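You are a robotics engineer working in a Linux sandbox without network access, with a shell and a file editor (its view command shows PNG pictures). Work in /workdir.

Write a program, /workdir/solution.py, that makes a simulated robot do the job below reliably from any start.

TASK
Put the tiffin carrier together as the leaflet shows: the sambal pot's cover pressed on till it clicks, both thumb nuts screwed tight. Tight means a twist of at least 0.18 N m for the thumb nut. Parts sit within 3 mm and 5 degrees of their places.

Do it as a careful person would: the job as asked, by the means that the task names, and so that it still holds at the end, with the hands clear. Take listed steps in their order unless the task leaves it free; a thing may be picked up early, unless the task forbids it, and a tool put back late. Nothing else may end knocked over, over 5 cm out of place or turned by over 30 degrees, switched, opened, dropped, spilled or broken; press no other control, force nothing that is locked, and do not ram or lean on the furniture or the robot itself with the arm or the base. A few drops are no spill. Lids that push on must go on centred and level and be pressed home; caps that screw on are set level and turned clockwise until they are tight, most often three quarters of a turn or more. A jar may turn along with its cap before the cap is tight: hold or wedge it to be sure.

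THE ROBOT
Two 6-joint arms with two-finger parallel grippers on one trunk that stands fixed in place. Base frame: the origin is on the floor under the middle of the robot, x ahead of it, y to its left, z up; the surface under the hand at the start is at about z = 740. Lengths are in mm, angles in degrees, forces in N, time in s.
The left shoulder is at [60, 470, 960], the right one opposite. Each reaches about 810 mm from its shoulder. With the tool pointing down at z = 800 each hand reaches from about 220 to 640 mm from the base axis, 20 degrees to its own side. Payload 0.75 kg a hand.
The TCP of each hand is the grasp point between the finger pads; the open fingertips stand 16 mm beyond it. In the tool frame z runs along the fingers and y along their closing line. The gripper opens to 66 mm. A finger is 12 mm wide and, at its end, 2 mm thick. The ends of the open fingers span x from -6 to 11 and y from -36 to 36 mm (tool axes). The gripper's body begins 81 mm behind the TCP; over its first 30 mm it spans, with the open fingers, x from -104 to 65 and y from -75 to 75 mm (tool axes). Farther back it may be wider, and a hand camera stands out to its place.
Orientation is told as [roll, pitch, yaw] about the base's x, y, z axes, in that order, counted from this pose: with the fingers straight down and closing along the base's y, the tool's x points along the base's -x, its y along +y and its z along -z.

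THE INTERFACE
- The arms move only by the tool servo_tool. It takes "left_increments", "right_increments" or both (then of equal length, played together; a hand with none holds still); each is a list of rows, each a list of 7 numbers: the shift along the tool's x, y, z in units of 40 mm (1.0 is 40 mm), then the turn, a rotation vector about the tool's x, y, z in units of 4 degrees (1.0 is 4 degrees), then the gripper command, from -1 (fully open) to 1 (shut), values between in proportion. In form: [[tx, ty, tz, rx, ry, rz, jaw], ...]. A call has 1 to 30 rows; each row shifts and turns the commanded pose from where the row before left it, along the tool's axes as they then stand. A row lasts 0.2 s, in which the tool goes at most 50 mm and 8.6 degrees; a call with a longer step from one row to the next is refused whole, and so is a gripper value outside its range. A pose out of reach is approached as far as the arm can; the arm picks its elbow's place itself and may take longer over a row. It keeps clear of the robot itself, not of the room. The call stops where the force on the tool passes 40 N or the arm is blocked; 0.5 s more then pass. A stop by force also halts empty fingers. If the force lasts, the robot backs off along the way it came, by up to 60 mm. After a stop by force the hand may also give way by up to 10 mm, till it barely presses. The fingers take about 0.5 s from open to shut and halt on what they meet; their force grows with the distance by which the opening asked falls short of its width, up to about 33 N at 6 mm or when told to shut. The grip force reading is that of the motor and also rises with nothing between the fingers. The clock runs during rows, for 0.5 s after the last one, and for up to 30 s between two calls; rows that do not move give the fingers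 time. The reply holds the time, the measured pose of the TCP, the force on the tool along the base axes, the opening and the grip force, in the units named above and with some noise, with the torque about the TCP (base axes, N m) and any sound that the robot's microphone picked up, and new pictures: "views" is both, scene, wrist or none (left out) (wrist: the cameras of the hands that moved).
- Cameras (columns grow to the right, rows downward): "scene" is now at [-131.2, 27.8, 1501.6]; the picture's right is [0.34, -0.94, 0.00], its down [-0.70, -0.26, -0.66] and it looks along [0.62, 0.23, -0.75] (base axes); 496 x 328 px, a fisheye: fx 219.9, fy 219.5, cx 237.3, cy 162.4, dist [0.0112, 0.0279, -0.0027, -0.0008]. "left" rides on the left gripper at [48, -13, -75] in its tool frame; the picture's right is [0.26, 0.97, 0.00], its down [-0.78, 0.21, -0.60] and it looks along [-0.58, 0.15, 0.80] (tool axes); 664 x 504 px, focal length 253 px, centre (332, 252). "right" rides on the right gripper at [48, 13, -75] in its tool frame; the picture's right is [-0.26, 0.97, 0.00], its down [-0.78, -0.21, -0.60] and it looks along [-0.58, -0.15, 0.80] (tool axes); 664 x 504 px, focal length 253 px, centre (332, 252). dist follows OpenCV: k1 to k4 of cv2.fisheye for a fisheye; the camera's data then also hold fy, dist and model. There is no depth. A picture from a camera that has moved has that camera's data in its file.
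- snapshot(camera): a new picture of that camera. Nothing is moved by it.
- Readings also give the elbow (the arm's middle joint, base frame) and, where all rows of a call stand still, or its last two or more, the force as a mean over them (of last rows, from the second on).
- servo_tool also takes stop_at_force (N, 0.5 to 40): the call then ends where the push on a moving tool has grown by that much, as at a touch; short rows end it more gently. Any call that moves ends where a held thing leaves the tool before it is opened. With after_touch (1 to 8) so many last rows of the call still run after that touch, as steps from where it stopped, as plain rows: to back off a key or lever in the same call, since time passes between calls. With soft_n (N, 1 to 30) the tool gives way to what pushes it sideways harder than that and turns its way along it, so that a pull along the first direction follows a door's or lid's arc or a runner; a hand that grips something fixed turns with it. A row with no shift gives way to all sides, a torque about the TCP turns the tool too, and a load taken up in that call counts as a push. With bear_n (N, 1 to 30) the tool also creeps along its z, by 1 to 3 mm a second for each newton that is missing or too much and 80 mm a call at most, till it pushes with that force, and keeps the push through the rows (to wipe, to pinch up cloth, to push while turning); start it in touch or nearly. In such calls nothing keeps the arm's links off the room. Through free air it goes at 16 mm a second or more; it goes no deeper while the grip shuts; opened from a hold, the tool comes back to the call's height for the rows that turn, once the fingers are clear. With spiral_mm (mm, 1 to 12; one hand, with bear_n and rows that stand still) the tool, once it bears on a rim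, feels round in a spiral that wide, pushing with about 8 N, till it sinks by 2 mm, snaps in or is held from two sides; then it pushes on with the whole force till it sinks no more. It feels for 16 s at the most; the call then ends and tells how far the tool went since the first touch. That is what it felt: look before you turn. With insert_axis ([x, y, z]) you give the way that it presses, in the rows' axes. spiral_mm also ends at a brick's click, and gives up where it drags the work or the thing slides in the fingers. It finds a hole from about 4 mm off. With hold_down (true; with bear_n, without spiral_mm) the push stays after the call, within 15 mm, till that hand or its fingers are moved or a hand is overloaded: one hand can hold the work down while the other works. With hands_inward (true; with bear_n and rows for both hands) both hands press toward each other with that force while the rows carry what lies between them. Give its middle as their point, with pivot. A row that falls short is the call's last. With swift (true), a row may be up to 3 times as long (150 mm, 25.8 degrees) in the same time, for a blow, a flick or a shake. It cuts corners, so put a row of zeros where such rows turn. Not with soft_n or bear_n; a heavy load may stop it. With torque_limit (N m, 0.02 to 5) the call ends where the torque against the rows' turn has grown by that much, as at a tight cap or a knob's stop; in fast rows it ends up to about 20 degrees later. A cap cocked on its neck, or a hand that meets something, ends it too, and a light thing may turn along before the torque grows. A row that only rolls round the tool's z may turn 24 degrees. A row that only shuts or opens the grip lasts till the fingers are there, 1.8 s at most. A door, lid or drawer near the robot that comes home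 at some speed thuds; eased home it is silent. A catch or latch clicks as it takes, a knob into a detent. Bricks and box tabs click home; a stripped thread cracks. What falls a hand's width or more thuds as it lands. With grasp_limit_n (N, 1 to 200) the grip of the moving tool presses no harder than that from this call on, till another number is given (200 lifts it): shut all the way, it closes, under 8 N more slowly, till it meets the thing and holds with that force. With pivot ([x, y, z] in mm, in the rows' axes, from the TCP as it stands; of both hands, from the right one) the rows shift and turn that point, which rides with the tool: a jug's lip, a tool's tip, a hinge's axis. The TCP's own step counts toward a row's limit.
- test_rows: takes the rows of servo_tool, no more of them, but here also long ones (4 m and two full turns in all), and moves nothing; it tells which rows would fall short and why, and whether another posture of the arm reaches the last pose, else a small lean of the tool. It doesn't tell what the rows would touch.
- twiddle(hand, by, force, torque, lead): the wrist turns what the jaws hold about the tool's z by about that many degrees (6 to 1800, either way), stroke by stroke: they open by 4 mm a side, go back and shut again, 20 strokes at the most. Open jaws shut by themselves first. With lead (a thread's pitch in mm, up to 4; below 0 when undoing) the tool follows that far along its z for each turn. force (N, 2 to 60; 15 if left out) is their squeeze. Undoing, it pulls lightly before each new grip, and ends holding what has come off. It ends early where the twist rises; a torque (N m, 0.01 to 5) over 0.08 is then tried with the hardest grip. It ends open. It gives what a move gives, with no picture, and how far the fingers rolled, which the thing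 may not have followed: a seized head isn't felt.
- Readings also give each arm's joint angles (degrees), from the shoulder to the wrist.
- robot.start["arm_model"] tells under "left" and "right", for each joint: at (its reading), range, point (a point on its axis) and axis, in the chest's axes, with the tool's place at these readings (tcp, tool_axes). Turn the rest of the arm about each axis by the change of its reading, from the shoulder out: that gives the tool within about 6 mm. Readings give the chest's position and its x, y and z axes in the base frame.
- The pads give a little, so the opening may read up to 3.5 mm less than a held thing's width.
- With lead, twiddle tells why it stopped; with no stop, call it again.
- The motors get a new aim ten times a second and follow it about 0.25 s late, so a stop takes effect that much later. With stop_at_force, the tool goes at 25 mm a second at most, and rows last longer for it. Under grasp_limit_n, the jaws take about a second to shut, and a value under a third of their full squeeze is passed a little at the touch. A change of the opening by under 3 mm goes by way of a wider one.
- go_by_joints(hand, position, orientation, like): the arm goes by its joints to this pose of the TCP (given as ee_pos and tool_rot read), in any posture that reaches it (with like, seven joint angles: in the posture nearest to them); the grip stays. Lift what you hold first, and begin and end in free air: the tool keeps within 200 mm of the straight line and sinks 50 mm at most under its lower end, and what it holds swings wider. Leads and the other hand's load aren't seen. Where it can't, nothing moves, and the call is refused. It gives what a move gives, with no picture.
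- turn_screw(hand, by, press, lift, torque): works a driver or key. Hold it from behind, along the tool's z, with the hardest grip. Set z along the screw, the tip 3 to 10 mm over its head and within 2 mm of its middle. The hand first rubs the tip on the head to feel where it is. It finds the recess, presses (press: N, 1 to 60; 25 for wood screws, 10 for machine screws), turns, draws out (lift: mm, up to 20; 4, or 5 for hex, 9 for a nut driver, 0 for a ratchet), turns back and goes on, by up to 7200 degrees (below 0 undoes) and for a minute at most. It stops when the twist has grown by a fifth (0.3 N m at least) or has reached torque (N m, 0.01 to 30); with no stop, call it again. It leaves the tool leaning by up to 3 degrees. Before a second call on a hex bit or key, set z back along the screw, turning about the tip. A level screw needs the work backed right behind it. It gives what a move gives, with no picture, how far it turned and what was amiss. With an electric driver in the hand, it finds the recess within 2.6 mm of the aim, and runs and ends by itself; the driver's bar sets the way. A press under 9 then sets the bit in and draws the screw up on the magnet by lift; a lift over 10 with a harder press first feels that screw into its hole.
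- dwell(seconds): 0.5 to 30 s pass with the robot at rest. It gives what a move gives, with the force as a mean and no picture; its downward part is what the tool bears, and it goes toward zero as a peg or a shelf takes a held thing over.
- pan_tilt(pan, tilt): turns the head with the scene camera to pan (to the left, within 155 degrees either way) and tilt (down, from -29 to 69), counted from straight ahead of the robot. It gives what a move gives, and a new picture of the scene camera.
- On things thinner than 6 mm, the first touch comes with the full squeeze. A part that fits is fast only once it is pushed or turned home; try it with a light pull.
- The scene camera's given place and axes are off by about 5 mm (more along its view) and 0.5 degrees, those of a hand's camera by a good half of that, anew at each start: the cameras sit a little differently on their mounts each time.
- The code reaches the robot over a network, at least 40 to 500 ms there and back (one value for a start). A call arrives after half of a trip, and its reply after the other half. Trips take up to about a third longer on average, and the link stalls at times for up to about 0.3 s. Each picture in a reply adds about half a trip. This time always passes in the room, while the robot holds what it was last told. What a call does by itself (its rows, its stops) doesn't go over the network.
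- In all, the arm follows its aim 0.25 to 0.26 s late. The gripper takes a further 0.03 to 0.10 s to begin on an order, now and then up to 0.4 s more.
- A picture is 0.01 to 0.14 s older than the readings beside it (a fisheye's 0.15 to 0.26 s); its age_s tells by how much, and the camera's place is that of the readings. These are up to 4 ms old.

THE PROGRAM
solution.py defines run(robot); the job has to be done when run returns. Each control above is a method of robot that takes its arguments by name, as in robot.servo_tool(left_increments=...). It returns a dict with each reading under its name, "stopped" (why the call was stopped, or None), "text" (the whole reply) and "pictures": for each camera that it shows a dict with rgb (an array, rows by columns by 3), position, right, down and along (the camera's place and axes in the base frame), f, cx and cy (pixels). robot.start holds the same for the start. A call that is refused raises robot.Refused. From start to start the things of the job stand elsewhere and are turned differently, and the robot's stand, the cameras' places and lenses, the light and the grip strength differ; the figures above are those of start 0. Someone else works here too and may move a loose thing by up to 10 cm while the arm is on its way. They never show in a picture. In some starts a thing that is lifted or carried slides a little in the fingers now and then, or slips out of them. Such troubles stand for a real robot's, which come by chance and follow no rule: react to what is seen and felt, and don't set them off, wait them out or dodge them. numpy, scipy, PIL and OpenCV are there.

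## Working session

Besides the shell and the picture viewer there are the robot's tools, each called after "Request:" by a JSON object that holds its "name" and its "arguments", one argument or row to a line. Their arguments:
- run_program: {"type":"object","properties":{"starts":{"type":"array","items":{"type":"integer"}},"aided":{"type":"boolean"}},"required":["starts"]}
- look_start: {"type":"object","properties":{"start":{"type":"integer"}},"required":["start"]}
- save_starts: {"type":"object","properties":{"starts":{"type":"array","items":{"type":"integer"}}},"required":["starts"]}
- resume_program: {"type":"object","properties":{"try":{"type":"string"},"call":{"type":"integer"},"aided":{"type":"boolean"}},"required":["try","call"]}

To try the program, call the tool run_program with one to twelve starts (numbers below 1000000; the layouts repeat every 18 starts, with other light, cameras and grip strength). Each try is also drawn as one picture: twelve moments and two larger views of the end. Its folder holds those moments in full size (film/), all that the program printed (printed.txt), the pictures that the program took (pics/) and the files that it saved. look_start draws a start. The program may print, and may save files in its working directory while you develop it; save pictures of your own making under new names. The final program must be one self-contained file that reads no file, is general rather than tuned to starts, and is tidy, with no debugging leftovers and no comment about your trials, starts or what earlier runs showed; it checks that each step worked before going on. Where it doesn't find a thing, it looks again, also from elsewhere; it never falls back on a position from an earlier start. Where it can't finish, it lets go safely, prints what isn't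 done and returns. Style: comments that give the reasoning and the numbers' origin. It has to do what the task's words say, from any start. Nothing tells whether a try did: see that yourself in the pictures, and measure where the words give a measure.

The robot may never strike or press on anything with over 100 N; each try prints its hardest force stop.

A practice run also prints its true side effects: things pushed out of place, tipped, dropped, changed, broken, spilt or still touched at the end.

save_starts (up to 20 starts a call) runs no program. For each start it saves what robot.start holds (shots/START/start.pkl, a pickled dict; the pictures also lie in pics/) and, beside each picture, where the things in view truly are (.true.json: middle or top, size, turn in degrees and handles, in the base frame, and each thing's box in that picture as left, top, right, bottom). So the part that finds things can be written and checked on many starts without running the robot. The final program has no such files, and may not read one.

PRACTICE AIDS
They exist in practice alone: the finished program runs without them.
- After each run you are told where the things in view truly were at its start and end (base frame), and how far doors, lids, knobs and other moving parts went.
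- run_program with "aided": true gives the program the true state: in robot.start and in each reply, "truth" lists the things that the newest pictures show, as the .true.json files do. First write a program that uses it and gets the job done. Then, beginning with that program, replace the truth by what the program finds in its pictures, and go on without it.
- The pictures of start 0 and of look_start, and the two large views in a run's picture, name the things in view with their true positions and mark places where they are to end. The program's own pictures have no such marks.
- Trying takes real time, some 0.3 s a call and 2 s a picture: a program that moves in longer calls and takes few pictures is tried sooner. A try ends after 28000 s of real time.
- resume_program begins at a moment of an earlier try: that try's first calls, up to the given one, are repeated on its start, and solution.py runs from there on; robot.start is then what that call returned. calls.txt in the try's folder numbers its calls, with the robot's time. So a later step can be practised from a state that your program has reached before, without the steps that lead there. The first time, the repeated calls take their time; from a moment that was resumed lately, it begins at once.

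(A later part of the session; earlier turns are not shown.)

```bash
cd /workdir; cat src/40_vision.py
```

```text
# ----------------------------------------------------------------------------
# Seeing: outlines are fitted to the edges in the hand cameras' pictures
# ----------------------------------------------------------------------------


def sample(image, places):
    """The image's values at these (column, row) places, an array of three axes."""
    return cv2.remap(image, places.astype(np.float32), None, cv2.INTER_LINEAR, borderMode=cv2.BORDER_REPLICATE)


def doubled(v):
    """Directions at twice their angle: the two sides of a thin line then add up."""
    return np.stack([v[..., 0] ** 2 - v[..., 1] ** 2, 2 * v[..., 0] * v[..., 1]], -1)


ODDNESS = 0.004   # a pose five standard deviations from the guess must match a tenth better
FEWEST = 12       # a fit needs so many points of the outline: twice as many as it has unknowns


class View:
    """What a hand's camera has before it at these joint readings."""

    def __init__(self, arm, reading, arms):
        self.arm, self.reading = arm, reading
        self.slip = np.zeros(6)  # what the calibration leaves over, in camera axes
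        self.screens = [(other, other.reading.copy(), hand_body(other.sign, other.width))
                        for other in arms if other is not arm]
        self.fingers = Body(fingers(arm.width))

    @property
    def camera(self):
        return self.arm.tcp_at(self.reading + self.arm.offset) @ self.arm.mount @ from_twist(self.slip)

    def project(self, points):
        """Pixels for points in camera axes."""
        return self.arm.middle + self.arm.focal * points[..., :2] / np.maximum(points[..., 2:], 1)

    def shows(self, points, others):
        """Which points (base axes) lie in the picture, not behind a hand or one of `others`."""
        camera = self.camera
        eye, local = camera[:3, 3], apply(inverse(camera), points)
        pixels = self.project(local)
        free = (local[:, 2] > 15) & np.all((pixels > 4) & (pixels < self.arm.size - 5), axis=1)
        bodies = [(camera @ inverse(self.arm.mount), self.fingers, 0.5)]
        bodies += [(arm.tcp_at(reading + arm.offset), body, 1) for arm, reading, body in self.screens]
        rays = unit(points - eye)
        for other in others:
            # Only things near a line of sight are worth the full test.
            toward = other.pose[:3, 3] - eye
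            if np.any(toward @ toward - (rays @ toward) ** 2 < other.kind.radius ** 2 + other.kind.height ** 2):
                bodies.append((other.pose, other.kind, 0.5))
        for T, body, grow in bodies:
            if free.any():
                back = inverse(T)
                free[free] = ~body.hides(apply(back, points[free]), apply(back, eye), grow)
        return free

    def edges_of(self, kind, T, others):
        """The outline's points that can be seen with the thing at T, and their share of it."""
        eye = apply(inverse(T), self.camera[:3, 3])
        edges = kind.edges(eye)
        edges = edges[~kind.hides(edges[:, :3], eye, -0.6)]
        free = self.shows(apply(T, edges[:, :3]), others)
        return edges[free], free.sum() / max(len(free), 1)

    def trace(self, edges, seen):
        """For edge points of a thing at `seen` (camera axes): their pixels, the normals
        there, and how the pixels move with a twist of the thing in its own axes."""
        points = apply(seen, edges[:, :3])
        lens = np.zeros((len(edges), 2, 3))
        lens[:, 0, 0] = lens[:, 1, 1] = 1
        lens[:, :, 2] = -points[:, :2] / points[:, 2:]
        lens = lens @ seen[:3, :3] * (self.arm.focal / points[:, 2])[:, None, None]
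        along, outward = (np.einsum("nij,nj->ni", lens, edges[:, k:k + 3]) for k in (3, 6))
        normals = unit(along)[:, ::-1] * [1, -1]
        normals *= np.where(np.sum(normals * outward, 1, keepdims=True) < 0, -1, 1)
        return self.project(points), normals, np.concatenate([lens, np.cross(edges[:, None, :3], lens)], 2)

    def tempered(self, rows, kind, seen):
        """Sums up a fit's rows (a twist's six columns first) in six rows, and weakens them:
        blur and the model's own errors shift whole edges by some 0.1 pixels or mm,
        which no number of points averages out.  That tells most on the distance."""
        rows, eye = np.linalg.qr(rows, mode="r")[:6], inverse(seen)[:3, 3]
        bias = np.hypot(0.07, 0.1 * np.linalg.norm(eye) / self.arm.focal)
        floor = np.diag(np.r_[[0.6 * bias] * 3, [bias / kind.radius] * 3] ** 2)
        floor[:3, :3] += np.outer(eye, eye) * (bias / kind.radius) ** 2
        return np.linalg.solve(np.linalg.cholesky(np.eye(6) + rows[:, :6] @ floor @ rows[:, :6].T), rows)

    def foresee(self, thing, others):
        """The weights that a Sighting of the thing would have, with edges found to a pixel."""
        edges, _ = self.edges_of(thing.kind, thing.pose, others)
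        if len(edges) < 2 * FEWEST:
            return np.zeros((6, 6))
        seen = inverse(self.camera) @ thing.pose
        _, normals, moves = self.trace(edges, seen)
        return self.tempered(np.einsum("ni,nij->nj", normals, moves), thing.kind, seen)


@functools.lru_cache(maxsize=4)
def developed(picture):
    """The picture evenly exposed, with the shadows lifted and the grain smoothed."""
    bright = np.percentile(picture.rgb[::4, ::4].max(2), 80)
    return cv2.GaussianBlur(190 * (picture.rgb.astype(np.float32) / np.float32(bright)) ** 0.8, (0, 0), 0.7)


@functools.lru_cache(maxsize=2)
def blurred(picture):
    """The picture's edge directions at full, half, quarter and eighth size."""
    levels = [doubled(picture.slopes)]
    for _ in range(3):
        levels.append(1.5 * cv2.pyrDown(levels[-1]))
    return levels


class Picture(View):
    def __init__(self, arm, data, arms):
        super().__init__(arm, joints_for(arm.shoulder, camera_pose(data) @ inverse(arm.told_mount)), arms)
        self.rgb, self.sightings = np.asarray(data["rgb"]), []
        # The direction of each pixel's edge, toward the light side; short where it is faint.
        soft = cv2.GaussianBlur(developed(self), (0, 0), 1.0)
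        both = np.stack([cv2.Sobel(soft, -1, 1, 0), cv2.Sobel(soft, -1, 0, 1)], 3) / 8
        strongest = np.take_along_axis(both, (both ** 2).sum(3).argmax(2)[:, :, None, None], 2)[:, :, 0]
        self.slopes = strongest / np.sqrt((strongest ** 2).sum(2, keepdims=True) + 2.5 ** 2)

    def shelve(self):
        """Frees the pixels; the sightings are all that is needed later."""
        self.rgb = self.slopes = None

    def agreement(self, pixels, normals, shades, blur=0):
        """Up to 1: how well the picture's edges run with the outline's, within 2 ** blur pixels."""
        if not blur:
            cosine = np.sum(sample(self.slopes, pixels) * normals, -1)
            return np.where(cosine * shades < 0, 0, cosine ** 2)
        return np.sum(sample(blurred(self)[blur], pixels / 2 ** blur) * doubled(normals), -1).clip(-0.2, 1)

    def nearest_edges(self, pixels, normals, shades, reach):
        """How far along each normal the best edge within `reach` pixels lies, and its contrast."""
        steps = np.arange(-reach - 1, reach + 1.01, 0.5)
        line = pixels[:, None] + steps[:, None] * normals[:, None]
        profile = sum(sample(developed(self), line + k * normals[:, None, ::-1] * [1, -1]) for k in (-1, 0, 1)) / 3
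        change = profile[:, 2:] - profile[:, :-2]
        contrast = np.where(shades[:, None] * change.sum(2) < 0, 0, np.linalg.norm(change, axis=2))
        left, peak, right = contrast[:, :-2], contrast[:, 1:-1], contrast[:, 2:]
        merit = np.sqrt(peak) * ((peak > left) & (peak >= right)) * np.exp(-0.5 * (steps[2:-2] / reach) ** 2)
        best = np.arange(len(pixels)), merit.argmax(1)
        left, peak, right = left[best], peak[best], right[best]
        between = np.clip(0.5 * (left - right) / (left - 2 * peak + right - 1e-9), -1, 1)
        return steps[2:-2][best[1]] + 0.5 * between, peak * (merit[best] > 0)


def hunt(picture, kind, T, doubt, others, rng):
    """The pose within the doubt (a covariance, own axes) whose outline lies best on edges.

    A swarm of poses is bred from its best members, first on blurred edges, then on sharper ones."""
    edges, _ = picture.edges_of(kind, T, others)
    if len(edges) < FEWEST:
        return T
    edges, seen = edges[::len(edges) // 110 + 1], inverse(picture.camera) @ T
    _, normals, moves = picture.trace(edges, seen)
    slopes, belief = np.einsum("ni,nij->nj", normals, moves), np.linalg.inv(doubt)
    stiffness = slopes.T @ slopes / len(slopes)   # a twist's mean square shift of the edges
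    coarsest = int(np.clip(np.log2(np.sqrt(np.sum(stiffness * doubt)) / 1.5), 0, 3))
    swarm = rng.standard_normal((600, 6)) @ np.linalg.cholesky(doubt).T * rng.uniform(0, 1.5, (600, 1))
    for blur in np.repeat(np.arange(coarsest, -1, -1), 3):
        turns = seen[:3, :3] @ Rotation.from_rotvec(swarm[:, 3:]).as_matrix()
        pixels = picture.project(edges[:, :3] @ turns.transpose(0, 2, 1) + apply(seen, swarm[:, :3])[:, None])
        merit = picture.agreement(pixels, normals, edges[:, 9], blur).mean(1) - ODDNESS * np.sum(swarm @ belief * swarm, 1)
        best = swarm[np.argsort(-merit)[:24]]
        step = np.linalg.cholesky(np.linalg.inv(6 * stiffness / 4 ** blur + 4 * belief))
        swarm = np.vstack([best, np.repeat(best, 10, axis=0) + rng.standard_normal((240, 6)) @ step.T * rng.uniform(0.3, 2, (240, 1))])
    return T @ from_twist(best[0])


class Sighting:
    """One thing's outline fitted in one picture, beginning at the pose `start`.

    `seen` is its pose in camera axes.  A further twist of it in its own axes has
    the misfit `weights @ twist - target`, in standard deviations.  `match` is the
    share of the outline in view that lies on an edge, `share` how much is in view."""

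    def __init__(self, picture, kind, start, guess, doubt, others):
        self.picture, self.pose, self.match, self.merit = picture, start, 0.0, -np.inf
        camera, belief = picture.camera, np.linalg.inv(doubt)
        for turn, reach in enumerate((2.5, 2, 1.5, 1.5)):
            if turn % 2 == 0:
                edges, self.share = picture.edges_of(kind, self.pose, others)
            if len(edges) < FEWEST:
                return
            self.seen, away = inverse(camera) @ self.pose, to_twist(inverse(guess) @ self.pose)
            pixels, normals, moves = picture.trace(edges, self.seen)
            gaps, contrast = picture.nearest_edges(pixels, normals, edges[:, 9], reach)
            slopes, twist = np.einsum("ni,nij->nj", normals, moves), np.zeros(6)
            for k in range(4):
                # A clear edge is found to about 0.3 pixels; stray ones count for less and less.
                trust = np.clip(contrast / 12, 0, 1) * (contrast > 2.5) / 0.3 ** 2
                trust /= 1 + ((gaps - slopes @ twist) / max(0.3, reach / (2 + k))) ** 2
                twist = np.linalg.solve(slopes.T * trust @ slopes + belief, slopes.T * trust @ gaps - belief @ away)
            self.pose = self.pose @ from_twist(twist)
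        aligned = picture.agreement((pixels + gaps[:, None] * normals)[None], normals, 0)[0] > 0.3
        # Close to the lens the model's own errors of 0.2 mm are more than a pixel.
        near = np.maximum(0.75, 0.25 * np.linalg.norm(moves[:, 0, :3], axis=1))
        self.hits = (np.abs(gaps - slopes @ twist) < near) & (contrast > 2.5) & aligned
        self.match = min(self.hits.mean() / kind.plain, 1)
        self.merit = self.match - ODDNESS * (away + twist) @ belief @ (away + twist)
        rows = picture.tempered(np.c_[slopes, gaps] * np.sqrt(trust)[:, None], kind, self.seen)
        self.weights, self.target = rows[:, :6], rows[:, 6]
        self.stay, self.misfit = None, None

    @property
    def is_good(self):
        return self.match > 0.55 and self.merit > 0.45


def best_sighting(picture, kind, guess, doubt, others, rng):
    """Fits from the guess itself and from up to three hunts; a very good fit ends it early."""
    best = Sighting(picture, kind, guess, guess, doubt, others)
    for _ in range(3):
        if best.merit > 0.85 or best.share < 0.02:
            break
        found = Sighting(picture, kind, hunt(picture, kind, guess, doubt, others, rng), guess, doubt, others)
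        again = np.abs(apply(found.pose, kind.points[::20]) - apply(best.pose, kind.points[::20])).max() < 1
        best = max(best, found, key=lambda sighting: sighting.merit)
        if again:
            break
    return best


# What is not known of an arm at the start: the task gives 2 to 6 degrees for the
# tool, made up by the joints' zeros, and some mm and 0.3 degrees for the camera.
CALIBRATION_DOUBT = np.r_[1.5, 1, 1, 3, 2, 3, spread((2.5, 2.5, 3.5), 0.3)]
SLIP_DOUBT = spread(0.3, 0.1)


class Adjustment:
    """One round of least squares over each arm's joint offsets and camera mount, each
    picture's slip and each stay's pose.  It moves them all to what best explains the
    sightings, and then tells how sure they are."""

    def __init__(self, arms, pictures, stays):
        stays = [*stays, *[s.stay for picture in pictures for s in picture.sightings]]
        stays = list(dict.fromkeys(stays + [stay.base for stay in stays if stay.base]))
        self.slots, self.size = {}, 0
        for item in [*arms, *pictures, *stays]:
            self.slots[item] = self.size + np.arange(12 if item in arms else 6)
            self.size += len(self.slots[item])
        normal, pull = np.zeros((self.size, self.size)), np.zeros(self.size)

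        def add(items, rows, misfit, weight):
            slot = self.slot(items)
            normal[np.ix_(slot, slot)] += rows.T @ weight @ rows
            pull[slot] -= rows.T @ weight @ misfit

        for arm in arms:
            away = np.r_[arm.offset, to_twist(inverse(arm.told_mount) @ arm.mount)]
            add([arm], np.eye(12), away, np.diag(CALIBRATION_DOUBT ** -2))
        for stay in stays:
            # A thing may lean on a rim or a peg, so a guess that is far off loses its weight.
            away = to_twist(inverse(stay.expected) @ stay.pose)
            weight = np.linalg.inv(stay.doubt + np.diag(away ** 2) / 4)
            if stay.base:
                add([stay, stay.base], np.c_[np.eye(6), -adjoint(inverse(stay.guess))], away, weight)
            else:
                add([stay], np.eye(6), away, weight)
        for picture in pictures:
            add([picture], np.eye(6), picture.slip, np.diag(SLIP_DOUBT ** -2))
            for s, (local, slopes) in zip(picture.sightings, self.links(picture, [s.stay for s in picture.sightings])):
                misfit = s.weights @ to_twist(inverse(s.seen) @ local) - s.target
                # A sighting counts in full at first, and less if it then stays at odds with the rest.
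                s.misfit = 0 if s.misfit is None else misfit @ misfit
                add([picture.arm, picture, s.stay], s.weights @ slopes, misfit, np.eye(6) / (1 + s.misfit / 25))
        self.factor = cho_factor(normal, check_finite=False)
        step = cho_solve(self.factor, pull, check_finite=False)
        for arm in arms:
            arm.offset = arm.offset + step[self.slots[arm]][:6]
            arm.mount = arm.mount @ from_twist(step[self.slots[arm]][6:])
        for picture in pictures:
            picture.slip = picture.slip + step[self.slots[picture]]
        for stay in stays:
            stay.pose = stay.pose @ from_twist(step[self.slots[stay]])

    def slot(self, items):
        return np.concatenate([self.slots[item] for item in items])

    @staticmethod
    def links(picture, stays):
        """Each stay's pose in camera axes, and how that moves with the unknowns of arm, picture and stay."""
        arm, back = picture.arm, inverse(picture.camera)
        slopes = np.c_[adjoint(back) @ jacobian(arm.shoulder, picture.reading + arm.offset), np.eye(6), np.eye(6)]
        return [(back @ stay.pose, np.c_[-adjoint(inverse(back @ stay.pose)) @ slopes, np.eye(6)]) for stay in stays]

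    def covariance(self, *items):
        slot = self.slot(items)
        return cho_solve(self.factor, 1.0 * (np.arange(self.size)[:, None] == slot), check_finite=False)[slot]

    def doubt(self, picture, stay):
        """How unsure a stay's pose is as this camera sees it."""
        _, slopes = self.links(picture, [stay])[0]
        return slopes @ self.covariance(picture.arm, picture, stay) @ slopes.T
```

```bash
cd /workdir; cat src/50_room.py
```

```text
# ----------------------------------------------------------------------------
# Keeping clear, and getting about
# ----------------------------------------------------------------------------

PLATFORM = 185, 590, 840   # the front, the side and the top of the slab that the arms stand on
FOREARM_RADIUS = 55
ELBOW_ROOM = 15       # both arms stray, so they are kept so many mm farther from each other than from things


def beside_forearm(frame, points):
    """How far these points are from the forearm that begins at this frame."""
    x, y, z = apply(inverse(frame), points).T
    return np.sqrt((x - x.clip(0, FOREARM)) ** 2 + y ** 2 + z ** 2) - FOREARM_RADIUS


class Clearance:
    """Tells for joint angles how near the arm, and its load, come to anything else.

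    `shapes` are pairs of a kind and a pose.  The `other` arm counts where it is, and with
    its hand rolled by each of the angles `rolls`."""

    def __init__(self, arm, opening, shapes, other=None, rolls=(0,)):
        self.arm, self.other, self.body = arm, other, hand_body(arm.sign, opening)
        self.points = np.vstack([apply(T, kind.points) for kind, T in shapes] + [np.zeros((1, 3))])
        self.load = apply(arm.grip, arm.held.kind.points[::2]) if arm.held else np.zeros((1, 3))
        # A wall may stand right beside the slab or the table, which ends 310 mm or more beyond a tray's middle.
        self.wall = max([PLATFORM[1]] + [arm.sign * T[1, 3] + 290 for kind, T in shapes if kind is TRAY])
        if other:
            frames, hand = joint_frames(other.shoulder, other.q), hand_body(other.sign, max(other.width, other.opening))
            self.other_hand = np.vstack([apply(frames[-1] @ about(2, roll), hand.points) for roll in rolls])
            self.other_forearm = apply(frames[2], np.linspace((0, 0, 0), (FOREARM, 0, 0), 16))

    def tree(self):
        return cKDTree(self.points)

    def of_hand(self, T):
        """The hand's part, without the table.  Its bulk is less well known than
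        the fingers are, and swings wider, so it is taken as 5 mm larger."""
        x, y, z = apply(T, self.body.corners.reshape(-1, 3)).T
        room = min(np.maximum(x - PLATFORM[0], z - PLATFORM[2]).min(), x.min() - 60, self.wall - np.abs(y).max(), 40.0)
        local = apply(inverse(T), self.points)
        local = local[np.all(np.abs(local + [20, 0, 110]) < [130, 120, 170], axis=1)]
        if not len(local):
            return room
        gaps = self.body.distance(local).min(1)
        return min(gaps[:-4].min(), gaps[-4:].min() - 5, room)

    def of_forearm(self, q):
        """The forearm's part.  Its elbow swings outward when the hand is drawn in."""
        elbow = joint_frames(self.arm.shoulder, q)[2]
        return min(beside_forearm(elbow, self.points[::3]).min(), self.wall - abs(elbow[1, 3]) - FOREARM_RADIUS)

    def between_arms(self, q):
        frames = joint_frames(self.arm.shoulder, q)
        if not self.other or np.linalg.norm(self.other_hand[0] - frames[-1][:3, 3]) > 600:
            return 40.0
        least = 40.0 + ELBOW_ROOM
        for points, girth in ((self.other_hand, 0), (self.other_forearm, FOREARM_RADIUS)):
            local = apply(inverse(frames[-1]), points)
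            least = min(least, min(self.body.distance(local).min(), beside_forearm(frames[2], points).min()) - girth)
            if self.arm.held:
                least = min(least, cdist(local[::3], self.load[::3]).min() - girth - 5)
        return least - ELBOW_ROOM

    def __call__(self, q):
        frames = joint_frames(self.arm.shoulder, q)
        load = apply(frames[-1], self.load)
        x, y, z = np.vstack([apply(frames[-1], self.body.corners.reshape(-1, 3)), load]).T
        # The table lies below, and a wall stands behind it.
        return min(self.of_hand(frames[-1]), self.tree.query(load, distance_upper_bound=40)[0].min(),
                   self.of_forearm(q), self.between_arms(q),
                   z.min() - TRAY_FLOOR, 820 - x.max(), self.wall - np.abs(y).max())

    def along(self, way, floor):
        """The least clearance on the way through these joint angles; the test ends below `floor`."""
        least = 40.0
        for a, b in zip(way, way[1:]):
            # A degree of each joint moves the hand by at most about so many mm.
            count = int(np.linalg.norm((b - a) * [11, 11, 8, 4, 4, 2]) / 18) + 1
            for k in range(count):
                least = min(least, self(a + (b - a) * (k + 1) / count))
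                if least < floor:
                    return least
        return least


def raised(arm, q, height):
    """The joint angles for the same pose lifted to this height, and drawn in as far as that needs."""
    T = arm.tcp_at(q)
    T[2, 3] = max(T[2, 3], height)
    inward = unit((arm.shoulder - T[:3, 3]) * [1, 1, 0])
    found = (arm.reach(shift(*inward * mm) @ T) for mm in range(0, 200, 10))
    return next((q for q in found if q is not None), q)


def ways_between(arm, start, goal):
    """Ways to the goal's joint angles, the short ones first: straight; lifted at one end or both;
    and with a step back along the fingers, or toward the arm's own side, at one end."""
    def asides(q):
        T = arm.tcp_at(q)
        found = map(arm.reach, (T @ shift(z=-70), shift(y=80 * arm.sign) @ T, shift(x=-60, y=50 * arm.sign) @ T, shift(x=60) @ T))
        return [q for q in found if q is not None]

    yield [goal]
    for first, last in [(start, goal), *[(q, goal) for q in asides(start)], *[(start, q) for q in asides(goal)]]:
        for height in (860, 930, 1000, 1070):
            up, over = raised(arm, first, height), raised(arm, last, height)
            drawn_in = (up + over) / 2 + [0, -25, 20, 0, 5, 0]
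            for middle in ([up], [over], [up, over], [up, drawn_in, over]):
                yield [first, *middle, last, goal]


def route(arm, goal, clearance):
    """Joint angles to pass on the way to the goal's: the shortest way that keeps 20 mm
    clear, or else the clearest.  None if every way comes too near to something."""
    if clearance(goal) < 0:
        return None
    enough = min(20, clearance(arm.q) - 1, clearance(goal) - 1)
    best, most = None, min(8, enough - 3)
    for count, way in enumerate(ways_between(arm, arm.q, goal)):
        least = clearance.along([arm.q, *way], most)
        if least > most:
            best, most = way, least
        if most >= enough or best and count >= 16:   # steps aside are for need only
            break
    return best


# ----------------------------------------------------------------------------
# The room: the arms, the things, and the pictures that tell where they are
# ----------------------------------------------------------------------------

# This line of sight from a hand's camera (tool axes) passes well clear of the fingers.
SIGHT = unit(np.array([-0.27, 0, 0.96]))
CALIBRATED = spread(0.8, 0.25)   # how far a calibrated camera may be from where it is thought to be
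PLAY = spread((0.6, 0.6, 0.4), (0.4, 0.4, 0.6))   # an eye is 1 mm wider than its rod all round


def standing(mm, degrees):
    """The doubt of a thing on a level floor: it may only shift and turn."""
    return spread((mm, mm, 0.3), (0.2, 0.2, degrees))


class Room:
    def __init__(self, robot, things):
        self.robot = robot
        self.arms = [Arm(robot, "left"), Arm(robot, "right")]
        self.arms[0].other, self.arms[1].other = self.arms[::-1]
        self.things, self.pictures, self.belief = list(things), [], None
        self.front = None      # the x of the table's front edge
        self.site = None       # where the carrier is to be built
        self.frame, self.fitted = None, []   # the carrier as far as it is built
        self.rng = np.random.default_rng(0)
        self.failures = 0      # of the present step; with each, chance has more say in the choice of a grasp

    def known(self, *but):
        return [thing for thing in self.things if thing.stay and thing not in but]

    def shapes(self, *but):
        return [(thing.kind, thing.pose) for thing in self.known(*but)]

    def furniture(self):
        return [(thing.kind, thing.pose) for thing in self.known() if thing.kind in (TRAY, RACK, LEAFLET)]

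    def top(self):
        """The carrier's uppermost tier or its lid, which shows well, in a list of one or none."""
        return [thing for thing in self.fitted if thing.kind.outline in (tier_outline, lid_outline)][-1:]

    def floor_at(self, place):
        for tray in self.known():
            if tray.kind is TRAY and np.all(np.abs(apply(inverse(tray.pose), (*place[:2], 0))[:2]) < (150, 160)):
                return TRAY_FLOOR
        return TABLE

    def footing(self, kind, T, mm, degrees):
        """The guess and the doubt for a thing that rests at about T.  It stands level on the
        floor there, unless it is so near to a tray's rim that it may lean on it."""
        floor, points = self.floor_at(T[:3, 3]), apply(T, kind.points)
        leans = any(cdist(apply(tray.pose, TRAY.points), points).min() < 9 for tray in self.known() if tray.kind is TRAY)
        if leans or abs(T[2, 3] - floor) > 7 or tilt(T) > 4:
            return T, spread((mm, mm, 2), (1.5, 1.5, degrees))
        return shift(*T[:2, 3], floor) @ about(2, heading(T)), standing(mm, degrees)

    def clearance(self, arm):
        return Clearance(arm, max(arm.width, arm.opening), self.shapes(arm.held), arm.other)

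    def travel(self, arm, goal):
        """Takes the arm to these joint angles, with the other one out of the way."""
        self.park(arm.other)
        way = route(arm, goal, self.clearance(arm))
        if way is None:
            raise Trouble(f"there is no clear way for the {arm.side} arm")
        arm.go(way)

    def make_way(self, arm, down, up):
        """Parks the other arm if it is near where this hand is about to go, straight down and up."""
        clearance = Clearance(arm, max(arm.width, arm.opening) + 8, [], arm.other)
        way = [joints_for(arm.shoulder, shift(z=z) @ arm.tcp) for z in np.linspace(-down, up, 9)]
        if min(clearance.between_arms(q) for q in [arm.q, *way]) < 3:
            log('   MAKE WAY')
            self.park(arm.other)

    @staticmethod
    def parking(arm):
        """High over the arm's own corner of the table."""
        return shift(310, 400 * arm.sign, 1020) @ DOWN

    def is_parked(self, arm):
        return np.linalg.norm(arm.miss(self.parking(arm))[:3]) < 40

    def park(self, arm):
        if not self.is_parked(arm):
            way = route(arm, joints_for(arm.shoulder, self.parking(arm)), self.clearance(arm))
            if way is None:
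                raise Trouble(f"there is no clear way back for the {arm.side} arm")
            arm.go(way)

    def renew(self, thing, T, doubt):
        """The thing has moved or may have, so earlier pictures no longer tell where it is."""
        thing.stay = Stay(T, doubt)

    def stir(self, mm=1.0, degrees=0.7):
        """The carrier has been touched and may have slid by about so much."""
        frame = self.frame
        self.renew(frame, shift(*frame.pose[:2, 3], TABLE) @ about(2, heading(frame.pose)), standing(mm, degrees))
        for thing in self.fitted:
            thing.stay = Stay(thing.seat, PLAY, frame.stay)

    def adjust(self, *fresh, rounds=1):
        pictures = [picture for picture in self.pictures if picture.sightings]
        # The first pictures, from all over the table, and the latest are enough for the calibration.
        pictures = list(dict.fromkeys([*pictures[:26], *pictures[-36:], *fresh]))
        return [Adjustment(self.arms, pictures, [thing.stay for thing in self.known()]) for _ in range(rounds)][-1]

    def photograph(self, arm):
        picture = Picture(arm, self.robot.snapshot(camera=arm.side)["pictures"][arm.side], self.arms)
        self.pictures.append(picture)
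        return picture

    def sight(self, picture, thing):
        """Fits the thing's outline where it should be, and failing that in a wider round."""
        if thing.holder:
            thing.holder.grip = inverse(thing.holder.tcp) @ thing.stay.pose
        doubt = self.adjust(picture).doubt(picture, thing.stay) + np.diag(spread(0.2, 0.1) ** 2)
        for wider in (1.5, 4):
            record(self, picture, thing, doubt * wider ** 2)
            sighting = best_sighting(picture, thing.kind, thing.stay.pose, doubt * wider ** 2, self.known(thing), self.rng)
            log('   look', self.pictures.index(picture), picture.arm.side, thing.name, 'match %.2f share %.2f' % (sighting.match, sighting.share), to_twist(inverse(thing.stay.pose) @ sighting.pose) * [1, 1, 1, 57, 57, 57] if sighting.match else '', 'sd %.1f' % np.sqrt(np.trace(doubt[:3, :3])))
            if sighting.is_good:
                sighting.stay = thing.stay
                picture.sightings.append(sighting)
                return True
        return False

    def look(self, arm, things):
        """Takes a picture and returns those of the things that are found in it."""
        picture = self.photograph(arm)
        found = [thing for thing in things if self.sight(picture, thing)]
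        self.belief = self.adjust(rounds=3)
        for thing in things:
            if thing.holder:
                thing.holder.grip = inverse(thing.holder.tcp) @ thing.stay.pose
        keep(self, picture, things, found)
        picture.shelve()
        return found

    def viewpoints(self, arm, point):
        """Joint angles, drawn by lot, from which the arm's camera has this point before it."""
        toward = point - arm.shoulder
        facing_it, clearance = about(2, np.degrees(np.arctan2(toward[1], toward[0]))), self.clearance(arm)
        for lean, side, yaw, far in self.rng.uniform((-5, -45, -170, 115), (70, 45, 170, 270), (600, 4)):
            turn = (facing_it @ about(1, -lean) @ about(0, side) @ about(2, yaw) @ DOWN)[:3, :3]
            q = arm.reach(pose(turn, point - turn @ (arm.mount[:3, 3] + far * SIGHT)), 3)
            if q is not None and clearance(q) > 15:
                yield q

    def measure(self, thing, bases, points, within, movers, views=1):
        """Looks till it is known within so many mm how these points of the thing (its axes)
        lie to the last of `bases`; the other bases help to find that one.

        Each time the view is taken that promises most.  The arms `movers` go where they
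        are needed.  The thing has to show in at least so many `views`."""
        pair, seen, still = [thing, *bases[-1:]], [], list(self.arms)
        places = apply(thing.pose, points)
        moves = np.array([np.hstack([sign * adjoint(shift(*-place) @ part.pose)[:3] for part, sign in zip(pair, (1, -1))])
                          for place in places]) * [[1], [1], [0.5]]

        def blur(covariance):
            return np.sqrt(np.einsum("kij,jl,kil->k", moves, covariance, moves).max())

        def promise(arm, q):
            view = View(arm, q - arm.offset, self.arms)
            weights = block_diag(*[view.foresee(part, self.known(part)) for part in pair])
            camera = np.vstack([adjoint(inverse(part.pose) @ view.camera) for part in pair]) * CALIBRATED
            gain = covariance @ weights.T
            noise = np.eye(len(weights)) + weights @ (covariance + camera @ camera.T) @ weights.T
            # Going somewhere has to be worth a sixth of the error, and more if it is far.
            effort = np.abs(q - arm.q).sum()
            return blur(covariance - gain @ np.linalg.solve(noise, gain.T)) * (1 + 0.15 * (effort > 0) + effort / 2500)

        self.belief = self.adjust()
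        for _ in range(views + 5):
            covariance = self.belief.covariance(*[part.stay for part in pair])
            if blur(covariance) < within and seen.count(thing) >= views and pair[-1] in seen:
                log('  measured blur %.2f' % blur(covariance), *[truth(self, part) for part in pair])
                return
            choices = [(promise(arm, arm.q), arm, arm.q) for arm in still]
            if not choices or min(choice[0] for choice in choices) > min(within, 0.9 * blur(covariance)):
                choices += [(promise(arm, q), arm, q) for arm in movers
                            for q in itertools.islice(self.viewpoints(arm, places.mean(0)), 40)]
            for hope, arm, q in sorted(choices, key=lambda choice: choice[0])[:6]:
                way = route(arm, q, self.clearance(arm)) if np.any(q != arm.q) else []
                if way is not None:
                    log('   view', arm.side, 'blur %.2f -> %.2f' % (blur(covariance), hope), 'moves' if way else 'stays')
                    arm.go(way)
                    seen += self.look(arm, [*bases, thing])
                    still = [other for other in still if other is not arm]
                    break
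        if thing not in seen or pair[-1] not in seen or blur(self.belief.covariance(*[part.stay for part in pair])) > 2 * within:
            raise Trouble(f"the {thing.name if thing not in seen else pair[-1].name} is not to be seen where it should be")
```

```bash
cd /workdir; cat src/60_finding.py
```

```text
# ----------------------------------------------------------------------------
# Finding the things
# ----------------------------------------------------------------------------

CELL = 2.5   # mm; the plan of the table has cells of this size
PLAN = np.stack(np.meshgrid(np.arange(140, 880, CELL), np.arange(-660, 660, CELL), indexing="ij"), -1)


class Plan:
    """The edges in some pictures, laid onto level planes over the table and averaged.  Only
    an edge that truly lies at a plane's height falls on the same spot from every side."""

    def __init__(self, pictures, blur):
        self.pictures, self.blur, self.layers = pictures, blur, {}

    def layer(self, z):
        if z not in self.layers:
            points = np.dstack([PLAN, np.full(PLAN.shape[:2], z)])
            total, weights = 0, 0.01
            for picture in self.pictures:
                local = apply(inverse(picture.camera), points)
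                pixels = picture.project(local).astype(np.float32)
                slopes = sample(picture.slopes, pixels)
                across = np.stack([np.sum(slopes * step, -1) for step in np.gradient(pixels, axis=(0, 1))], -1)
                shown = picture.shows(points[::4, ::4].reshape(-1, 3), []).reshape(points[::4, ::4].shape[:2])
                weight = cv2.resize(np.float32(shown), points.shape[1::-1]) * (300 / np.linalg.norm(local, axis=2)) ** 3
                total += doubled(unit(across)) * (np.sum(slopes ** 2, -1) * weight)[..., None]
                weights += weight
            self.layers[z] = cv2.GaussianBlur(np.float32(total / weights[..., None]), (0, 0), self.blur / CELL)
        return self.layers[z]

    def likely(self, kind, floor, angles):
        """Poses at which the kind's outline, as seen from above, lies on edges; the best first."""
        eye = np.array([0.01, 0.01, 1e5])
        edges = kind.edges(eye)
        edges = edges[(np.abs(edges[:, 5]) < 0.1) & ~kind.hides(edges[:, :3], eye, -0.6)]
        edges = edges[::len(edges) // 80 + 1]
        rim, (rows, columns) = int(np.abs(edges[:, :2]).sum(1).max() / CELL) + 1, PLAN.shape[:2]
        heights = np.round((floor + edges[:, 2]) / 3) * 3
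        layers = {z: np.pad(self.layer(z), [(rim, rim), (rim, rim), (0, 0)]) for z in set(heights)}
        best, turn = np.zeros((2, rows, columns), np.float32)
        for angle in angles:
            cells = np.round(apply(about(2, angle), edges[:, :3])[:, :2] / CELL).astype(int) + rim
            normals = np.float32(doubled(apply(about(2, angle + 90), edges[:, 3:6])))
            mark = sum(cv2.transform(layers[z][i:i + rows, j:j + columns], normal[None])
                       for (i, j), z, normal in zip(cells, heights, normals)) / len(edges)
            turn[mark > best], best = angle, np.maximum(best, mark)
        while best.max() > 0.08:
            cell = np.unravel_index(best.argmax(), best.shape)
            yield shift(*PLAN[cell], floor) @ about(2, float(turn[cell]))
            best[np.linalg.norm(PLAN - PLAN[cell], axis=2) < 8 + kind.radius / 4] = 0

    def front_edge(self):
        """The x of the table's edge: the nearest long line along y that is almost as clear as any.
        Whatever else may be taken for it lies on the table, so a mistake is on the safe side."""
        lines = self.layer(TABLE)[PLAN[:, 0, 0] < 340][:, np.abs(PLAN[0, :, 1]) < 420, 0]
        marks = cv2.dilate(lines, np.ones((5, 1))).mean(1)   # the table may stand a little askew
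        return PLAN[np.argmax(marks > 0.8 * marks.max()) + 2, 0, 0]


ON_A_FLOOR = (TABLE + TRAY_FLOOR) / 2
# Colours as log(red / green) and log(green / blue), taken from pictures under several lights.
TINTS = {SLOTTED_TIER: (-0.1, 0.24), PLAIN_TIER: (0.2, 0.7), SEATED_TIER: (0.24, 0.07)}
RED = 0.65   # by the first of those figures the divider and the cover lie over 0.8, all else under 0.5
# From these poses an arm sees its half of the table: x, y to its own side, z, and turns about z, y and x.
OUTLOOKS = np.array([(330, 300, 1010, 0, 0, 0), (430, 300, 1010, 0, -5, 0), (420, 430, 1000, -90, 5, 0),
                     (440, 280, 1000, -90, -12, 0), (400, 150, 1010, -50, -12, 0), (330, 110, 1010, 0, 0, -15),
                     (480, 130, 1020, 0, -15, -15)])


def look_around(room):
    """Pictures of the whole table; after the first time, from poses that differ by lot."""
    pictures, stray = [], np.array([40, 40, 15, 25, 8, 8]) * bool(room.pictures)
    for arm in room.arms:
        room.park(arm.other)
        arm.set_opening(OPEN)
        for outlook in OUTLOOKS + stray * room.rng.uniform(-1, 1, OUTLOOKS.shape):
            x, y, z, yaw, lean, roll = outlook * [1, arm.sign, 1, arm.sign, 1, arm.sign]
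            q = arm.reach(shift(x, y, z) @ about(2, yaw) @ about(1, lean) @ about(0, roll) @ DOWN)
            way = None if q is None else route(arm, q, room.clearance(arm))
            if way:
                arm.go(way)
                pictures.append(room.photograph(arm))
        room.park(arm)
    return pictures


def clearest(pictures, kind, T, others, count):
    """The pictures that show most of a thing at T, and from nearest: at least half of it from 600 mm."""
    marks = {picture: picture.edges_of(kind, T, others)[1] ** 2 / np.linalg.norm(picture.camera[:3, 3] - T[:3, 3])
             for picture in pictures}
    return [picture for picture in sorted(pictures, key=marks.get)[::-1][:count] if marks[picture] > 0.5 ** 2 / 600]


def tint(pictures, kind, T, others=()):
    """The colour of a thing's body at T, between its foot and its rim."""
    points, colours = kind.points[np.abs(kind.points[:, 2] / kind.height - 0.51) < 0.36], [np.zeros((1, 3))]
    for picture in pictures:
        front = apply(T, points[~kind.hides(points, apply(inverse(T), picture.camera[:3, 3]), -0.3)])
        front = front[picture.shows(front, others)]
        if len(front):
            colours.append(sample(picture.rgb, picture.project(apply(inverse(picture.camera), front))[None])[0])
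    return np.median(-np.diff(np.log(np.vstack(colours) + 4.0)), axis=0)


def calibrate(room, pictures):
    """The hands are read some degrees wrong, so the pictures do not agree at first.  The tiers
    and the lid are plain enough in single pictures; finding them in all others puts that right."""
    rough, finds = np.diag(spread((5, 5, 10), (3, 3, 7)) ** 2), []
    for picture in pictures:
        plan = Plan([picture], 4)
        for kind in (PLAIN_TIER, LID):
            for T in itertools.islice(plan.likely(kind, ON_A_FLOOR, range(0, 180, 10)), 2):
                sighting = best_sighting(picture, kind, T, rough, [], room.rng)
                if sighting.merit > 0.7 and sighting.share > 0.6:
                    finds.append((sighting, kind))
    for first, kind in sorted(finds, key=lambda find: -find[0].merit):
        T = first.picture.camera @ first.seen
        thing = next((thing for thing in room.things if thing.kind.outline is kind.outline and not thing.stay), None)
        if thing and all(np.linalg.norm((other.pose - T)[:2, 3]) > 80 for other in room.known()):
            room.renew(thing, shift(*T[:2, 3], ON_A_FLOOR) @ about(2, heading(T)), spread((40, 40, 2.5), (0.5, 0.5, 10)))
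            first.stay = thing.stay
            first.picture.sightings.append(first)
            room.adjust(rounds=3)
            # Pictures taken in much the same posture are wrong in the same way, so they come first.
            views = sorted(clearest(pictures, kind, thing.pose, room.known(thing), 9), key=lambda view: (
                view.arm is not first.picture.arm, np.abs(view.reading - first.picture.reading).sum()))
            if sum(room.sight(view, thing) for view in views if view is not first.picture) < 2:
                for picture in pictures:
                    picture.sightings = [s for s in picture.sightings if s.stay is not thing.stay]
                thing.stay = None
            room.adjust(rounds=3)


def find_furniture(room, plan):
    """The table's edge, the trays and the leaflet, which all stand about square to the robot; and the rack."""
    room.front = plan.front_edge()
    room.things = [thing for thing in room.things if thing.kind in GRASPS]
    for kind, name, count in ((TRAY, "tray", 2), (LEAFLET, "leaflet", 1)):
        places = []
        for T in plan.likely(kind, TABLE, np.arange(-24, 24, 1.5)):
            if all(np.linalg.norm((T - other)[:2, 3]) > 290 for other in places):
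                places.append(T)
                room.things.append(Thing(name, kind))
                room.renew(room.things[-1], T, standing(4, 1))
            if len(places) == count:
                break
    # Now it is known which floor each thing stands on.
    for thing in room.known():
        if thing.kind in GRASPS:
            thing.stay.expect(*room.footing(thing.kind, thing.pose, 40, 10))
        if thing.kind is DIVIDER:
            room.things.append(Thing("rack", RACK))
            room.renew(room.things[-1], level(thing.pose), standing(1, 1))
    room.adjust(rounds=3)


def best_place(room, plan, kind, hints, floors):
    """Tries an outline at the hints and at the likeliest free places on these floors.
    Returns the pose on which several pictures agree best, or None if they agree on none."""
    others = room.known()
    taken = cKDTree(np.vstack([apply(other.pose, other.kind.points) for other in others if other.kind in GRASPS] + [[0, 0, 0]]))
    angles, body = [0] if kind.is_round else range(0, 180, 5), kind.points[kind.points[:, 2] > 8]

    def free(floor):
        places = (T for T in itertools.islice(plan.likely(kind, floor, angles), 60) if T[0, 3] > room.front - 60)
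        return itertools.islice((T for T in places if np.mean(taken.query(apply(T, body))[0] < 6) < 0.25), 6)

    best, most, doubt = None, 0.56, np.diag(spread((2.5, 2.5, 3), (1.5, 1.5, 3)) ** 2)
    for T in itertools.chain(hints, *map(free, floors)):
        views = clearest(plan.pictures, kind, T, others, 4)
        if kind in (DIVIDER, COVER) and tint(views, kind, T, others)[0] < RED:
            continue
        merits = [best_sighting(view, kind, T, doubt, others, room.rng).merit for view in views]
        mark = sum(sorted(np.clip(merits, 0, 1))[-3:]) / np.clip(len(views), 2, 3)
        log('   place', T[:3, 3], 'mark %.2f' % mark, len(views))
        if mark > most:
            best, most = T, mark
        if most > 0.8:
            break
    return best


def search(room, plan, thing):
    """A lost thing may be on the table, on a tray, or on top of the carrier."""
    floors = [ON_A_FLOOR] + [top.pose[2, 3] + (9 if top.kind is LID else 4) for top in room.top() if thing.kind.radius < 60]
    log('search', thing.name)
    T = best_place(room, plan, thing.kind, thing.hints, floors)
    if T is not None:
        room.renew(thing, T, spread((4, 4, 3), (1, 1, 5)))
        for picture in clearest(plan.pictures, thing.kind, T, room.known(thing), 4):
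            room.sight(picture, thing)
        room.adjust(rounds=2)
        thing.stay.expect(*room.footing(thing.kind, thing.pose, 10, 10))


def find_carrier(room, plan):
    """Finds the carrier again by its uppermost big part."""
    top = (room.top() or [room.frame])[0]
    before, seat = top.pose, inverse(room.frame.pose) @ top.pose
    stays = {thing: thing.stay for thing in [room.frame, *room.fitted]}
    for thing in stays:
        thing.stay = None
    T = best_place(room, plan, top.kind, [before], [before[2, 3]])
    for thing, stay in stays.items():
        thing.stay = stay
    if T is not None:
        T = min(twins(top.kind, T), key=lambda twin: np.abs(twin - before)[:3, :3].sum())
        room.frame.stay.pose = T @ inverse(seat)
        room.stir(4, 4)
        for picture in clearest(plan.pictures, top.kind, top.pose, room.known(top), 4):
            room.sight(picture, top)


def tell_apart(tiers, pictures):
    """The tiers have one outline; the stays of those just found are dealt out by colour."""
    stays = [tier.stay for tier in tiers]
    tints = {stay: tint(clearest(pictures, PLAIN_TIER, stay.pose, [], 5), PLAIN_TIER, stay.pose) for stay in stays if stay}
    order = min(itertools.permutations(stays), key=lambda order: sum(
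        np.sum((tints[stay] - TINTS[tier.kind]) ** 2) for tier, stay in zip(tiers, order) if stay))
    for tier, stay in zip(tiers, order):
        tier.stay = stay


def refine(room):
    """Close pictures with the wrist turned in many ways tell how each camera sits on its hand."""
    big = [thing for thing in room.known() if thing.kind in (*TINTS, LID)]
    for arm in room.arms:
        mark = min(big, key=lambda thing: np.linalg.norm(thing.pose[:2, 3] - (380, 220 * arm.sign)))
        choices, taken = list(itertools.islice(room.viewpoints(arm, mark.pose[:3, 3]), 40)), [arm.q]
        for _ in range(5):
            taken.append(max(choices + [arm.q], key=lambda q: min(np.linalg.norm((q - old) * [1, 1, 1, 1, 1, 0.6]) for old in taken)))
        for q in sorted(taken[1:], key=lambda q: q[5]):
            way = route(arm, q, room.clearance(arm))
            if way:
                arm.go(way)
                room.look(arm, big)
        room.park(arm)
    log('REFINED', *['\n  %s %s' % (thing.name, truth(room, thing)) for thing in big], *['\n  %s' % np.r_[a.offset, to_twist(inverse(a.told_mount) @ a.mount)[:3]] for a in room.arms])


def survey(room):
    """Finds all things anew, and looks up to three times for any that are missing."""
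    for thing in room.known(room.frame, *room.fitted):
        if thing.kind in GRASPS:
            thing.hints, thing.stay = [thing.pose, *thing.hints[-3:]], None
    for again in range(3):
        lost = [thing for thing in room.things if not thing.stay]
        pictures, first = look_around(room), room.front is None
        if first:
            calibrate(room, pictures)
            if len(room.known()) < 2:
                continue
            find_furniture(room, Plan(pictures, 3))
        plan = Plan(pictures, 2.5)
        if room.frame and not again:
            find_carrier(room, plan)
        for thing in lost:
            if not thing.stay:
                search(room, plan, thing)
        tell_apart([thing for thing in lost if thing.kind in TINTS], pictures)
        room.adjust(rounds=3)
        if first:
            refine(room)
            find_furniture(room, Plan(pictures, 3))
        for picture in pictures:
            picture.shelve()
        log('SURVEY', room.front, *['\n  %s %s' % (thing.name, truth(room, thing) if thing.stay else 'LOST') for thing in room.things])
        if len(room.known()) == len(room.things):
            return
```

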